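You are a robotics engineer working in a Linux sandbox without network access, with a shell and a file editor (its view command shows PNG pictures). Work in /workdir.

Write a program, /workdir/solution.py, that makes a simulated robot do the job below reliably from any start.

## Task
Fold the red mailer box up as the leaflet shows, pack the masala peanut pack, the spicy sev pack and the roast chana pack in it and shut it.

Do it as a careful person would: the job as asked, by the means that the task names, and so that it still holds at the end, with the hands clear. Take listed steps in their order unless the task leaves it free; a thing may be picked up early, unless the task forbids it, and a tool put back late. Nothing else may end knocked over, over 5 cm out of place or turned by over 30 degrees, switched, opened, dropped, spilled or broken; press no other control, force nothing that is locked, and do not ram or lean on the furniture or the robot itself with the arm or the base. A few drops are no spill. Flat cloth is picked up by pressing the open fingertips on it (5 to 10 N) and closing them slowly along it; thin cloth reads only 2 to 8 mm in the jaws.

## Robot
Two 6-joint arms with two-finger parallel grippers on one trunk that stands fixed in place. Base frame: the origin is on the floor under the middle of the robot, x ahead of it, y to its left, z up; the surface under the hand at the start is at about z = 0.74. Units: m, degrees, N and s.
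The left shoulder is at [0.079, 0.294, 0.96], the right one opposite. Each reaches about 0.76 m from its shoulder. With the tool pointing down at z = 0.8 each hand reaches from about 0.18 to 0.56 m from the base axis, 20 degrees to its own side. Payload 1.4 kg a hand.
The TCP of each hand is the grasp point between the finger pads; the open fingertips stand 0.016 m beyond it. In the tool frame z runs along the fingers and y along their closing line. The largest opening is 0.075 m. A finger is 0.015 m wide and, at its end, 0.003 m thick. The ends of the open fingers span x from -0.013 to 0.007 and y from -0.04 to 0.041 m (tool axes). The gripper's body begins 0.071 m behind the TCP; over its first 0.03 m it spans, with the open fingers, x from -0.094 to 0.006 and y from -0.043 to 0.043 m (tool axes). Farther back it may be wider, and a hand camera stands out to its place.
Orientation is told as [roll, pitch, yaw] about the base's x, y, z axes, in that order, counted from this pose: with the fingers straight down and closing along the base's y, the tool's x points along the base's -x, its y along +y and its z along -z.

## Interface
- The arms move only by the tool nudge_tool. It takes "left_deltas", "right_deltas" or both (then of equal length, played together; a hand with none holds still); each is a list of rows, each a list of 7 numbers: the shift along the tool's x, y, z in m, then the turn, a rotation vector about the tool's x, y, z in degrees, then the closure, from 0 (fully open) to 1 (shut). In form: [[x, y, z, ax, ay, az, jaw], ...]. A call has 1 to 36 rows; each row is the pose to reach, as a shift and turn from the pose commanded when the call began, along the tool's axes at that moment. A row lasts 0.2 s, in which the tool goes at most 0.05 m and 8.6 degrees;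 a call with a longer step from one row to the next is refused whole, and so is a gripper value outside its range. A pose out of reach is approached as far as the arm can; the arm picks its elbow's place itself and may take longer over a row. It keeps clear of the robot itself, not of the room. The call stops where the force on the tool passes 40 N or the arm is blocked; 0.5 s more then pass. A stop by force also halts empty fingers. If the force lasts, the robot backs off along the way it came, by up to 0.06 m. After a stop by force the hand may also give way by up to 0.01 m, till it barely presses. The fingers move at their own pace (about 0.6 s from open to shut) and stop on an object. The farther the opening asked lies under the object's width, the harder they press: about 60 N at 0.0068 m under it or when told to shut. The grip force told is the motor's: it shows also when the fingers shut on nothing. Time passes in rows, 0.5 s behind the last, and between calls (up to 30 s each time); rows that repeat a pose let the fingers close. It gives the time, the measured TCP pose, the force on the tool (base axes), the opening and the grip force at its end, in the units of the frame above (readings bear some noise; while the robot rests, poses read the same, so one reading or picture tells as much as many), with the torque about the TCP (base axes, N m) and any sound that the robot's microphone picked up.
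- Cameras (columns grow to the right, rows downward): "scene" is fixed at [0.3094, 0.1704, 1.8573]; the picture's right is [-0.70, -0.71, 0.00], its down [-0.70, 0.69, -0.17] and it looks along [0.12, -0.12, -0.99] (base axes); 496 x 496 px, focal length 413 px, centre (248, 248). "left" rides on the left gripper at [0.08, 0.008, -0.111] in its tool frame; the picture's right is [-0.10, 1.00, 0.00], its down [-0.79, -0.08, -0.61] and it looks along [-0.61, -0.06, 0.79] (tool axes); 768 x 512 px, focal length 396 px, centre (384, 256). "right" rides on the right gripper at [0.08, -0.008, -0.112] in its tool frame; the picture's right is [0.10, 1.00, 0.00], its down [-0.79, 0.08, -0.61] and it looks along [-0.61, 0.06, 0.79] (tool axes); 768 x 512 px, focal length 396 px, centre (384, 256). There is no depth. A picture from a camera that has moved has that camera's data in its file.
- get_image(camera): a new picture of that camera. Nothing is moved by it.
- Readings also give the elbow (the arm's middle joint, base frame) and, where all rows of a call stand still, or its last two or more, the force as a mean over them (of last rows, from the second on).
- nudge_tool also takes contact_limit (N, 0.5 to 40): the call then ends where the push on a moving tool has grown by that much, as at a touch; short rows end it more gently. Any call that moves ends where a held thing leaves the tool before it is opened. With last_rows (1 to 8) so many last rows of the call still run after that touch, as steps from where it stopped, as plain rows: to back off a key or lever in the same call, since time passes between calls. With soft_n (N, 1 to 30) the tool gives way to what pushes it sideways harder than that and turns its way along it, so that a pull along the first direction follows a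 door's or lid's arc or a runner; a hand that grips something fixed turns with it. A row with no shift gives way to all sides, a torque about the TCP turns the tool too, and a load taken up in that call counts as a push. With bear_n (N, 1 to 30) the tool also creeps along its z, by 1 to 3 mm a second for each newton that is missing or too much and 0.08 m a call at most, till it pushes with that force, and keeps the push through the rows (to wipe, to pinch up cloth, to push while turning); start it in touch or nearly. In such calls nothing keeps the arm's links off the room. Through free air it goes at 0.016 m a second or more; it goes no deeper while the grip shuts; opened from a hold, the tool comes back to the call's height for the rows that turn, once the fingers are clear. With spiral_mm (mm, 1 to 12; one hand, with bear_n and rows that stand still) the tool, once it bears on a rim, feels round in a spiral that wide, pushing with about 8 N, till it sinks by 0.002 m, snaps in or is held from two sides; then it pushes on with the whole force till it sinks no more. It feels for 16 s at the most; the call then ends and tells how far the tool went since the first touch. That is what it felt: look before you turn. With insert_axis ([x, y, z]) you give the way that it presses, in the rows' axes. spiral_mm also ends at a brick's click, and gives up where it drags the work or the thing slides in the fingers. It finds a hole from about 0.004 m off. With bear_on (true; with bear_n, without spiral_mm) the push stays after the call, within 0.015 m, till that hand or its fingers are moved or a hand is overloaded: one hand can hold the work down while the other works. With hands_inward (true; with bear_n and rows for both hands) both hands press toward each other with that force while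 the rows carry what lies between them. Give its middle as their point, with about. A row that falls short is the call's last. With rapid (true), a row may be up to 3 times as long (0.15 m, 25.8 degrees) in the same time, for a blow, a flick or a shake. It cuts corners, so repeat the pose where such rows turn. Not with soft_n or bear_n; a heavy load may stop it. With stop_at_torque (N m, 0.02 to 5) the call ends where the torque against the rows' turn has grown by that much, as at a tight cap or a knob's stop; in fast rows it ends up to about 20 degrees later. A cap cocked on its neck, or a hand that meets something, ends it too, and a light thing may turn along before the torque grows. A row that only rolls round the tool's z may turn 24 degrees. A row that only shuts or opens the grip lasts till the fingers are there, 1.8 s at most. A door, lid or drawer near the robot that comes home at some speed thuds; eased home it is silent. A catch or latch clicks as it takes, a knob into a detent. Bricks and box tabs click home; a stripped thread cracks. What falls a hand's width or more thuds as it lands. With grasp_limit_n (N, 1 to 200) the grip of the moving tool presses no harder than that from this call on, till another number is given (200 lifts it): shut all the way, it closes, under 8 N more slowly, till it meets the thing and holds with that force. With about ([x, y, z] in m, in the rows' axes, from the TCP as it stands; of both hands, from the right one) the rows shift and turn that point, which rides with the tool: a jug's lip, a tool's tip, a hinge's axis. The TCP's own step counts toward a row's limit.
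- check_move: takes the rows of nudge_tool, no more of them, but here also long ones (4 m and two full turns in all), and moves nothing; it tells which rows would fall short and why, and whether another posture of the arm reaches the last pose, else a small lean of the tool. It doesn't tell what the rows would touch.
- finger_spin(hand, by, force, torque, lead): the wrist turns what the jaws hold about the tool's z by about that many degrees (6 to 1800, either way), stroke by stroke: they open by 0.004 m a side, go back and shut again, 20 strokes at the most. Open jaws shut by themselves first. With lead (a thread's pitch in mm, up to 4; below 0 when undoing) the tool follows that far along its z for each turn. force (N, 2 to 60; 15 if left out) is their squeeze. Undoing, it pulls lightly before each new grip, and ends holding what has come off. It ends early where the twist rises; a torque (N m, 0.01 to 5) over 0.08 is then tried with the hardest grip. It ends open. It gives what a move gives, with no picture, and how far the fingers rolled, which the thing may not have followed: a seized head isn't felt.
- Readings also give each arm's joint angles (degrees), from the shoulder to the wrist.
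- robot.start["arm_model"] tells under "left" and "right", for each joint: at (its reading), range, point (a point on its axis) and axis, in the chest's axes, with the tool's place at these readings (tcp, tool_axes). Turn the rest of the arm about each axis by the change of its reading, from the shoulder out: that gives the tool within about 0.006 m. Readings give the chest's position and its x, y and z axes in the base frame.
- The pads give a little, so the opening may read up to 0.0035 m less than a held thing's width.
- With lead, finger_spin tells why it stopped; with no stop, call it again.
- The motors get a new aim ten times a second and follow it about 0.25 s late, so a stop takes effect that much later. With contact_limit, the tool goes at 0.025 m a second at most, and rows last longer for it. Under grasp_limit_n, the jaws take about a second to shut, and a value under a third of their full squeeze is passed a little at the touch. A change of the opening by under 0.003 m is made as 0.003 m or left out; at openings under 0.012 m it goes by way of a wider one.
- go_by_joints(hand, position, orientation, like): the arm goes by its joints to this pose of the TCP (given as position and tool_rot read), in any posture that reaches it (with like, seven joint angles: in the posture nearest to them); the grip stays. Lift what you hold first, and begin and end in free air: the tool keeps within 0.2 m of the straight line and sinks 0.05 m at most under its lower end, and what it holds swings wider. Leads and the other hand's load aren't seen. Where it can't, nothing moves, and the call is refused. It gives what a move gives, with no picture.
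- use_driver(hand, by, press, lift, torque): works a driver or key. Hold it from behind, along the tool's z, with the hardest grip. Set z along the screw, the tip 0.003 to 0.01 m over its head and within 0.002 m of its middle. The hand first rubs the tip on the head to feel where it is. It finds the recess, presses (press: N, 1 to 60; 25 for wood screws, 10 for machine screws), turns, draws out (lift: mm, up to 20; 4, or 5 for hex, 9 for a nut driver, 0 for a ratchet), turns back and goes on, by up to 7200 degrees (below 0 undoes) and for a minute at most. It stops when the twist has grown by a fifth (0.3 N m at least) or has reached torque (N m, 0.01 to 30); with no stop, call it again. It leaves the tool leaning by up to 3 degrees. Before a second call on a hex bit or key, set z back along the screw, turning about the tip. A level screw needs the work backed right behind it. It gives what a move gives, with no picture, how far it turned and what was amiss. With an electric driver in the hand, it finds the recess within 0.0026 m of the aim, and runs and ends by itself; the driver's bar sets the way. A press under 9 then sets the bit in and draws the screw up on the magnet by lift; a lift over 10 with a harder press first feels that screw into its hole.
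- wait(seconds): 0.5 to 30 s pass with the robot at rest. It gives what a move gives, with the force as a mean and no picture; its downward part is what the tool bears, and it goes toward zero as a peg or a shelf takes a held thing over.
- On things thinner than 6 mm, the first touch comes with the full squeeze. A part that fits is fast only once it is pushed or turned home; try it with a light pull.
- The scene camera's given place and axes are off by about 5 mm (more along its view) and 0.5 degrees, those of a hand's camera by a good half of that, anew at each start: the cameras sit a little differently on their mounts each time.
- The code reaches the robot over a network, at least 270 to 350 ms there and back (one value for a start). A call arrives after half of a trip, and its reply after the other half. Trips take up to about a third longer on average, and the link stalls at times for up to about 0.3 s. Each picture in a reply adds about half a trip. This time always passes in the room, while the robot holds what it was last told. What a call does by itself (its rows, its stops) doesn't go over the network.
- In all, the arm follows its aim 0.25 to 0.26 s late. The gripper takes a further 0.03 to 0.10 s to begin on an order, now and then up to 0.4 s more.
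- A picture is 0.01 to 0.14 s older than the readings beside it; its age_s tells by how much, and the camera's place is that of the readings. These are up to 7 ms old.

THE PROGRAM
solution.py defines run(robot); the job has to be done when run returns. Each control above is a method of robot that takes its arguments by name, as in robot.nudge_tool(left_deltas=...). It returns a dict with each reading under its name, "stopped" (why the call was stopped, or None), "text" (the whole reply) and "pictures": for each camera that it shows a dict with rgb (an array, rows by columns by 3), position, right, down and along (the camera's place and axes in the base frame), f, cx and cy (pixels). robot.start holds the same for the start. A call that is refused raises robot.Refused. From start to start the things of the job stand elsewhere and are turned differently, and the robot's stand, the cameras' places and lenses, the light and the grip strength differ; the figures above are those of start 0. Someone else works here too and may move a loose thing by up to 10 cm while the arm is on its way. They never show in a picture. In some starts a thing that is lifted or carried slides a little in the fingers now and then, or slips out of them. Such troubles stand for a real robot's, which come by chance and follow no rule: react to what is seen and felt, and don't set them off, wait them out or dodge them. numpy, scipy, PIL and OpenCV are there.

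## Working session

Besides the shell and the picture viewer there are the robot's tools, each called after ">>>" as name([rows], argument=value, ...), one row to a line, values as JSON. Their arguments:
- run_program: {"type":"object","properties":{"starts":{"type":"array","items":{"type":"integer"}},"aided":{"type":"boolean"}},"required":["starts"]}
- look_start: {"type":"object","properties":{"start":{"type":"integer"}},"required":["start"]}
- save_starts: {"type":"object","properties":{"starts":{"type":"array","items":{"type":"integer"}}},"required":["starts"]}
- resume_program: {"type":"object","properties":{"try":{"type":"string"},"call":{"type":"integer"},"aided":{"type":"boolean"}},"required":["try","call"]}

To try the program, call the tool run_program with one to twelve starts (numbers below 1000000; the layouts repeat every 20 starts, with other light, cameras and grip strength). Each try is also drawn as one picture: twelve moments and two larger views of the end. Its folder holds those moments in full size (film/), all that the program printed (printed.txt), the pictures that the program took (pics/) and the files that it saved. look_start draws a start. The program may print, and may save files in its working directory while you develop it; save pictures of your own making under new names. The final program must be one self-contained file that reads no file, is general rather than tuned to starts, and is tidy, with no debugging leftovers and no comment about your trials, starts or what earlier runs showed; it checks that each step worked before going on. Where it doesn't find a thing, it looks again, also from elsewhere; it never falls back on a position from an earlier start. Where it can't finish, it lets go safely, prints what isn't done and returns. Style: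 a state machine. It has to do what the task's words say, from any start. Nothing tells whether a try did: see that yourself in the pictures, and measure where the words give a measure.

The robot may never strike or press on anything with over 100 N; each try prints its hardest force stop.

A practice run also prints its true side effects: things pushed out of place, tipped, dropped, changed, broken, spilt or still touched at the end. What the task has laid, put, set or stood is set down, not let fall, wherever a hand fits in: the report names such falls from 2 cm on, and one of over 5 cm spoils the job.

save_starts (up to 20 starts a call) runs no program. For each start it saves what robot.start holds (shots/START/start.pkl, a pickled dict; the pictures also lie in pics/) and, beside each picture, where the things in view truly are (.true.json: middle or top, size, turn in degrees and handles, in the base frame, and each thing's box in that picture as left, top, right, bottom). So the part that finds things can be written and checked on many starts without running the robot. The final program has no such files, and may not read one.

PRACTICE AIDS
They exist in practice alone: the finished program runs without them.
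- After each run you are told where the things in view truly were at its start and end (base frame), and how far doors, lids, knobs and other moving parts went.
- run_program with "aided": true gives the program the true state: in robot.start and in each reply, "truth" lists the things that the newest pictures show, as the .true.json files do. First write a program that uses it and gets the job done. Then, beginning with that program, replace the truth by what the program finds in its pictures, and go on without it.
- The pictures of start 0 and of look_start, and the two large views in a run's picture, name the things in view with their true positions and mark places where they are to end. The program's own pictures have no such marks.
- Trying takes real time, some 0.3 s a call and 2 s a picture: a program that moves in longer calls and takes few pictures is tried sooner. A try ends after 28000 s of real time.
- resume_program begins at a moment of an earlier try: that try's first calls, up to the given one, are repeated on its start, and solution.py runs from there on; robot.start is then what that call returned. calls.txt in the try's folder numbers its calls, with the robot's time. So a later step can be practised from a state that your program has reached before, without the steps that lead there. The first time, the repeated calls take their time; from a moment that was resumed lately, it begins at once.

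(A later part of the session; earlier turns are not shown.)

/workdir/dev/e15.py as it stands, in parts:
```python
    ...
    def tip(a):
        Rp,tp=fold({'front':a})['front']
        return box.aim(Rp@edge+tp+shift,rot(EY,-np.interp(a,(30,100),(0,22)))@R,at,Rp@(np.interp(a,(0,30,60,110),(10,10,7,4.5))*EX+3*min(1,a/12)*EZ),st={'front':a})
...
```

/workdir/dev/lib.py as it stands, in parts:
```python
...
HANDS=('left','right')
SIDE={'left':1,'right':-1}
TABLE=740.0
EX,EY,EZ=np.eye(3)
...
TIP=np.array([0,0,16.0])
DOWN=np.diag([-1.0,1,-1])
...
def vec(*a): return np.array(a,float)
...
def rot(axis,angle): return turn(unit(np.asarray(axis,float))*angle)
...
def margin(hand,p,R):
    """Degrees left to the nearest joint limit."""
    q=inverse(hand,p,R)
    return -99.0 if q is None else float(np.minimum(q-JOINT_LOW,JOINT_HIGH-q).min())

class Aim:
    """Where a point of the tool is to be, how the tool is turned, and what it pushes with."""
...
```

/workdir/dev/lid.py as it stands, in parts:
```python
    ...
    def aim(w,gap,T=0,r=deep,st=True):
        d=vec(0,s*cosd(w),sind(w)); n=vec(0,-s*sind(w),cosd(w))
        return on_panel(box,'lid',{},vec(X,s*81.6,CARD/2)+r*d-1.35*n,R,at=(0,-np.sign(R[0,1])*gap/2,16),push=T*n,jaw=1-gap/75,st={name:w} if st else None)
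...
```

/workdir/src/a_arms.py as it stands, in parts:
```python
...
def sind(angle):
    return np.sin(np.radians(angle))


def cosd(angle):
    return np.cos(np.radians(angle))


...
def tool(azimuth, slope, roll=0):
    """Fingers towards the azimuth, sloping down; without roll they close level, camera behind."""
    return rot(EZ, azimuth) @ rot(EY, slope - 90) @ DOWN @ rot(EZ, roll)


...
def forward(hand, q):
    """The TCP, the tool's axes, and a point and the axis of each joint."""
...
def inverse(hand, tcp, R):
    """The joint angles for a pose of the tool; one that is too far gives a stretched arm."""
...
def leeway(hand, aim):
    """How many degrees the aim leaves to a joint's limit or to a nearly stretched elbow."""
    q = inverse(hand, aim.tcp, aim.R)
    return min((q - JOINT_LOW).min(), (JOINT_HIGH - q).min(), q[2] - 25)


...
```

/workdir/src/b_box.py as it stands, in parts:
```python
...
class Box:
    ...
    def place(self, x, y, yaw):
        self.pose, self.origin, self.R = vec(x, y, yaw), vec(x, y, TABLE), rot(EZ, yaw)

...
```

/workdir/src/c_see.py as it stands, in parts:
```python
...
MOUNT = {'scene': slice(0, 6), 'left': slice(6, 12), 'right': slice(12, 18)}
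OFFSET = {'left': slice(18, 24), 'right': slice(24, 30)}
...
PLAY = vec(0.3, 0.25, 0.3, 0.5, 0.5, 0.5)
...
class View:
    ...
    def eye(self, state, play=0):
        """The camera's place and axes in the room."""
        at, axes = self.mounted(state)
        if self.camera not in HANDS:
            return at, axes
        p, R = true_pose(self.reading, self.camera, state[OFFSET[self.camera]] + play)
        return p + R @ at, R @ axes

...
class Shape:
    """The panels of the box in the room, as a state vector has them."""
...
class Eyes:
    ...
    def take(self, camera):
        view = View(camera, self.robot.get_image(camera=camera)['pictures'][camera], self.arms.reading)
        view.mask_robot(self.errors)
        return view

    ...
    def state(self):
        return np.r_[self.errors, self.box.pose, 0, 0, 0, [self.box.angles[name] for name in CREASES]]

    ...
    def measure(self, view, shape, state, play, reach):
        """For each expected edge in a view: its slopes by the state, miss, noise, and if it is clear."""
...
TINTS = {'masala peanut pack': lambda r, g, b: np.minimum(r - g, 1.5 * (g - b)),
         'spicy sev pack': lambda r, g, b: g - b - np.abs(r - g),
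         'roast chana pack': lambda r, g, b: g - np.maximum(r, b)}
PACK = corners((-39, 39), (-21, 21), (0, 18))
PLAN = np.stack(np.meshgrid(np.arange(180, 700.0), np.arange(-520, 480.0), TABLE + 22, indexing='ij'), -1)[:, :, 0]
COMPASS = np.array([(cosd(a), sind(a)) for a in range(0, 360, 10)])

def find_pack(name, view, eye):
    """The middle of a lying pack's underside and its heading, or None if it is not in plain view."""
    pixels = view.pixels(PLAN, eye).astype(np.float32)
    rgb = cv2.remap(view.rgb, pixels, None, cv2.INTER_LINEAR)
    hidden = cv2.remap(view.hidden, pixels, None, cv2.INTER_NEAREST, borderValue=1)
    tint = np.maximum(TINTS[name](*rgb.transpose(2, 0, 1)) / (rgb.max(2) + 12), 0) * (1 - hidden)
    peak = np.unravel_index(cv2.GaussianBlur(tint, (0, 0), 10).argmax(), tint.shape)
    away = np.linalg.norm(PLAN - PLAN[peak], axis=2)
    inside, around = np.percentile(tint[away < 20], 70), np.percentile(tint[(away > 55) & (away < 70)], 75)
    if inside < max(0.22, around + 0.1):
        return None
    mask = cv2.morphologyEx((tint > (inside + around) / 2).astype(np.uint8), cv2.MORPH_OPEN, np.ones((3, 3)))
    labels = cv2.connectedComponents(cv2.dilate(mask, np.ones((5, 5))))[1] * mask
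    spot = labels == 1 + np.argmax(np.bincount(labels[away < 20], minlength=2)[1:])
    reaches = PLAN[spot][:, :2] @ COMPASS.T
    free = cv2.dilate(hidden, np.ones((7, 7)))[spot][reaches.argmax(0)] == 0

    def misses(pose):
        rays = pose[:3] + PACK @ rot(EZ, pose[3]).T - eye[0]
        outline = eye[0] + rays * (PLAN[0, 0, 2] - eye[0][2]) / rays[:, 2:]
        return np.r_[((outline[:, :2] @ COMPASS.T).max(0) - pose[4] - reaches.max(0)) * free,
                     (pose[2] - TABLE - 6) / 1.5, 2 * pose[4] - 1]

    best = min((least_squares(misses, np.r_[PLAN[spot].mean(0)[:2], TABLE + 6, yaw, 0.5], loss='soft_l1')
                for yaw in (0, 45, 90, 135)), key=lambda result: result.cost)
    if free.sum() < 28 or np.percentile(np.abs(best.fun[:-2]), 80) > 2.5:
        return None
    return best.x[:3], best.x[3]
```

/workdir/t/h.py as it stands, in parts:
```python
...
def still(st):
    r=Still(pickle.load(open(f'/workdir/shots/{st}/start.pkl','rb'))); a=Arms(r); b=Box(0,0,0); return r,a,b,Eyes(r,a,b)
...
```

```bash
cd /workdir && python - <<'E'
s=open('src/c_see.py').read()
i=s.index('def find_pack(')
s=s[:i]+'''def pack_spot(name, view, eye):
    """The places of the plan that have a pack's colour, and which of them border on the robot."""
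    pixels = view.pixels(PLAN, eye).astype(np.float32)
    rgb = cv2.remap(view.rgb, pixels, None, cv2.INTER_LINEAR)
    hidden = cv2.remap(view.hidden, pixels, None, cv2.INTER_NEAREST, borderValue=1)
    tint = np.maximum(TINTS[name](*rgb.transpose(2, 0, 1)) / (rgb.max(2) + 12), 0) * (1 - hidden)
    peak = np.unravel_index(cv2.GaussianBlur(tint, (0, 0), 10).argmax(), tint.shape)
    away = np.linalg.norm(PLAN - PLAN[peak], axis=2)
    inside, around = np.percentile(tint[away < 20], 70), np.percentile(tint[(away > 55) & (away < 70)], 75)
    mask = cv2.morphologyEx((tint > (inside + around) / 2).astype(np.uint8), cv2.MORPH_OPEN, np.ones((3, 3)))
    labels = cv2.connectedComponents(cv2.dilate(mask, np.ones((5, 5))))[1] * mask
    spot = labels == 1 + np.argmax(np.bincount(labels[away < 20], minlength=2)[1:])
    spot &= inside > max(0.22, around + 0.1)
    return PLAN[spot], cv2.dilate(hidden, np.ones((7, 7)))[spot] > 0


def pack_pose(name, view, eye):
    """The middle of a lying pack's underside and its heading, or None if it is not in plain view."""
    places, bordering = pack_spot(name, view, eye)
    if len(places) < 1500:
        return None
    reaches = places[:, :2] @ COMPASS.T
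    free = ~bordering[reaches.argmax(0)]

    def misses(x):
        """By how much the outline is off all round; x ends with the heading and the blur's margin."""
        rays = x[:3] + PACK @ rot(EZ, x[3]).T - eye[0]
        outline = eye[0] + rays * (places[0, 2] - eye[0][2]) / rays[:, 2:]
        return np.r_[((outline[:, :2] @ COMPASS.T).max(0) - x[4] - reaches.max(0)) * free,
                     (x[2] - TABLE - 6) / 1.5, 2 * x[4] - 1]

    best = min((least_squares(misses, np.r_[places.mean(0)[:2], TABLE + 6, yaw, 0.5], loss='soft_l1')
                for yaw in (0, 45, 90, 135)), key=lambda result: result.cost)
    if free.sum() < 28 or np.percentile(np.abs(best.fun[:-2]), 80) > 2.5:
        return None
    return best.x[:3], best.x[3]
'''
open('src/c_see.py','w').write(s)
E
cat > t/g1.py <<'E'
"""greedy choice of survey poses"""
exec(open('/workdir/t/h.py').read())
r,a,b,e=still(0); b.place(400,170,0); rng=np.random.default_rng(1)
GAZE=vec(80,0,-111); WAY=vec(-sind(26),0,cosd(26))
def gaze(c,az,sl,roll,d): return Aim(vec(*c,TABLE),tool(az,sl,roll),GAZE+d*WAY)
def reading(h,aim):
    rd=dict(r.start); q=inverse(h,aim.tcp,aim.R); rd[h+'_position']=aim.tcp/1000; rd[h+'_tool_rot']=Rotation.from_matrix(aim.R@DOWN).as_euler('xyz',degrees=True); rd[h+'_joint angles']=np.insert(q,2,0); return rd
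def info(h,aim):
    v=e.take(h); v.reading=reading(h,aim); v.hidden[:]=0; v.hidden[215:,:290]=1; v.hidden[215:,478:]=1; v.hidden[420:]=1
    st=np.r_[e.state(),np.zeros(6)]; n=len(st)-6; S,_,noise,_=e.measure(v,Shape(st),st,slice(n,n+6),4); S=S[:,np.r_[0:33,n:n+6]]/(3*noise[:,None]); H=S.T@S; H[33:,33:]+=np.diag(PLAY**-2.)
    return H[:33,:33]-H[:33,33:]@np.linalg.solve(H[33:,33:],H[33:,:33])
work={'left':[Aim((400,y,760),R) for y in(150,300) for R in(tool(0,65),tool(-80,40,-60),tool(-60,12),rot(EX,-50)@tool(0,65),tool(0,85))],
      'right':[Aim((400,y,760),R) for y in(-150,80) for R in(tool(0,65),tool(80,40,60),tool(70,12),rot(EX,50)@tool(0,65),tool(90,60))]}
for h in HANDS:
    G=[]
    for w in work[h]:
        if leeway(h,w)<-10: continue
        _,_,P,A=forward(h,inverse(h,w.tcp,w.R)); J=np.zeros((3,33)); J[:,OFFSET[h]]=np.radians(np.cross(A,w.point-P)).T; J[:2,30:32]=-np.eye(2); J[:,32]=-np.radians(np.cross(EZ,w.point-b.origin)); G.append(J)
    G=np.vstack(G); H=np.zeros((33,33)); C=e.covariance.copy(); C[MOUNT[h],MOUNT[h]]=np.diag([.9,.9,1.3,.3,.3,.3])**2; H[:30,:30]=np.linalg.inv(C); H[30:,30:]=np.diag([7,7,.6])**-2. if 0 else np.diag(vec(7,7,.6)**-2)
    cand=[]
    for k in range(30000):
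        p=(int(rng.integers(-12,13)*10),int(rng.integers(5,23)*5),int(rng.integers(-9,10)*10),int(rng.integers(30,52)*10)); ok=True
        for c in((362,115),(362,224),(435,115),(435,224)):
            g=gaze(c,*p); tip=g.tcp+g.R@TIP; cam=g.tcp+g.R@GAZE; body=g.tcp+g.R@vec(-44,0,-190)
            if leeway(h,g)<6 or not 850<tip[2]<1050 or min(tip[0],cam[0]+20,body[0]+20)<270 or cam[2]<860 or max(tip[0],cam[0])>600 or min(SIDE[h]*(x[1]-c[1]) for x in (tip,cam,body))<(-40 if h=='left' else 30): ok=False; break
        if ok: cand.append((p,info(h,gaze((400,170),*p))))
        if len(cand)>250: break
    cost=lambda H:np.sqrt(np.trace(G@np.linalg.inv(H)@G.T)/len(G)); print(h,len(cand),cost(H))
    for k in range(5):
        p,I=min(cand,key=lambda c:cost(H+c[1])); H=H+I; g=gaze((400,170),*p); print('  ',p,round(cost(H),2),inverse(h,g.tcp,g.R).round(),(g.tcp+g.R@TIP).round())
E
python t/g1.py
```

```text
left 251 12.136827330089718
   (50, 100, 60, 300) 3.12 [13. 27. 91. 67. 81.  3.] [365. 198. 885.]
   (-80, 55, -20, 360) 2.31 [-21.  15. 115.  58.  56. -83.] [344. 335. 859.]
   (100, 110, 10, 310) 1.95 [  5.  13. 111.  51.  71.  96.] [390. 168. 901.]
   (-100, 95, 20, 300) 1.73 [ 24.  24.  94.  63.  95. -96.] [424. 202. 886.]
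   (-20, 95, -30, 310) 1.6 [22. 27. 87. 70. 90. 32.] [358. 156. 895.]
right 251 12.992853411258274
   (90, 55, 0, 390) 3.33 [ 30.  25.  98.  37.  60. -54.] [400. -33. 871.]
   (50, 70, -20, 310) 2.57 [ 55.  38.  77.  45.  92. -16.] [350.  80. 865.]
   (110, 35, 90, 360) 2.15 [22. 48. 81. 48. 35.  3.] [382.  -8. 853.]
   (70, 45, -50, 510) 1.88 [ 12.  -2. 129.  24.  53. -98.] [ 401. -149.  909.]
   (60, 50, -90, 330) 1.72 [  47.   19.  119.    2.   82. -100.] [401.  43. 870.]
```

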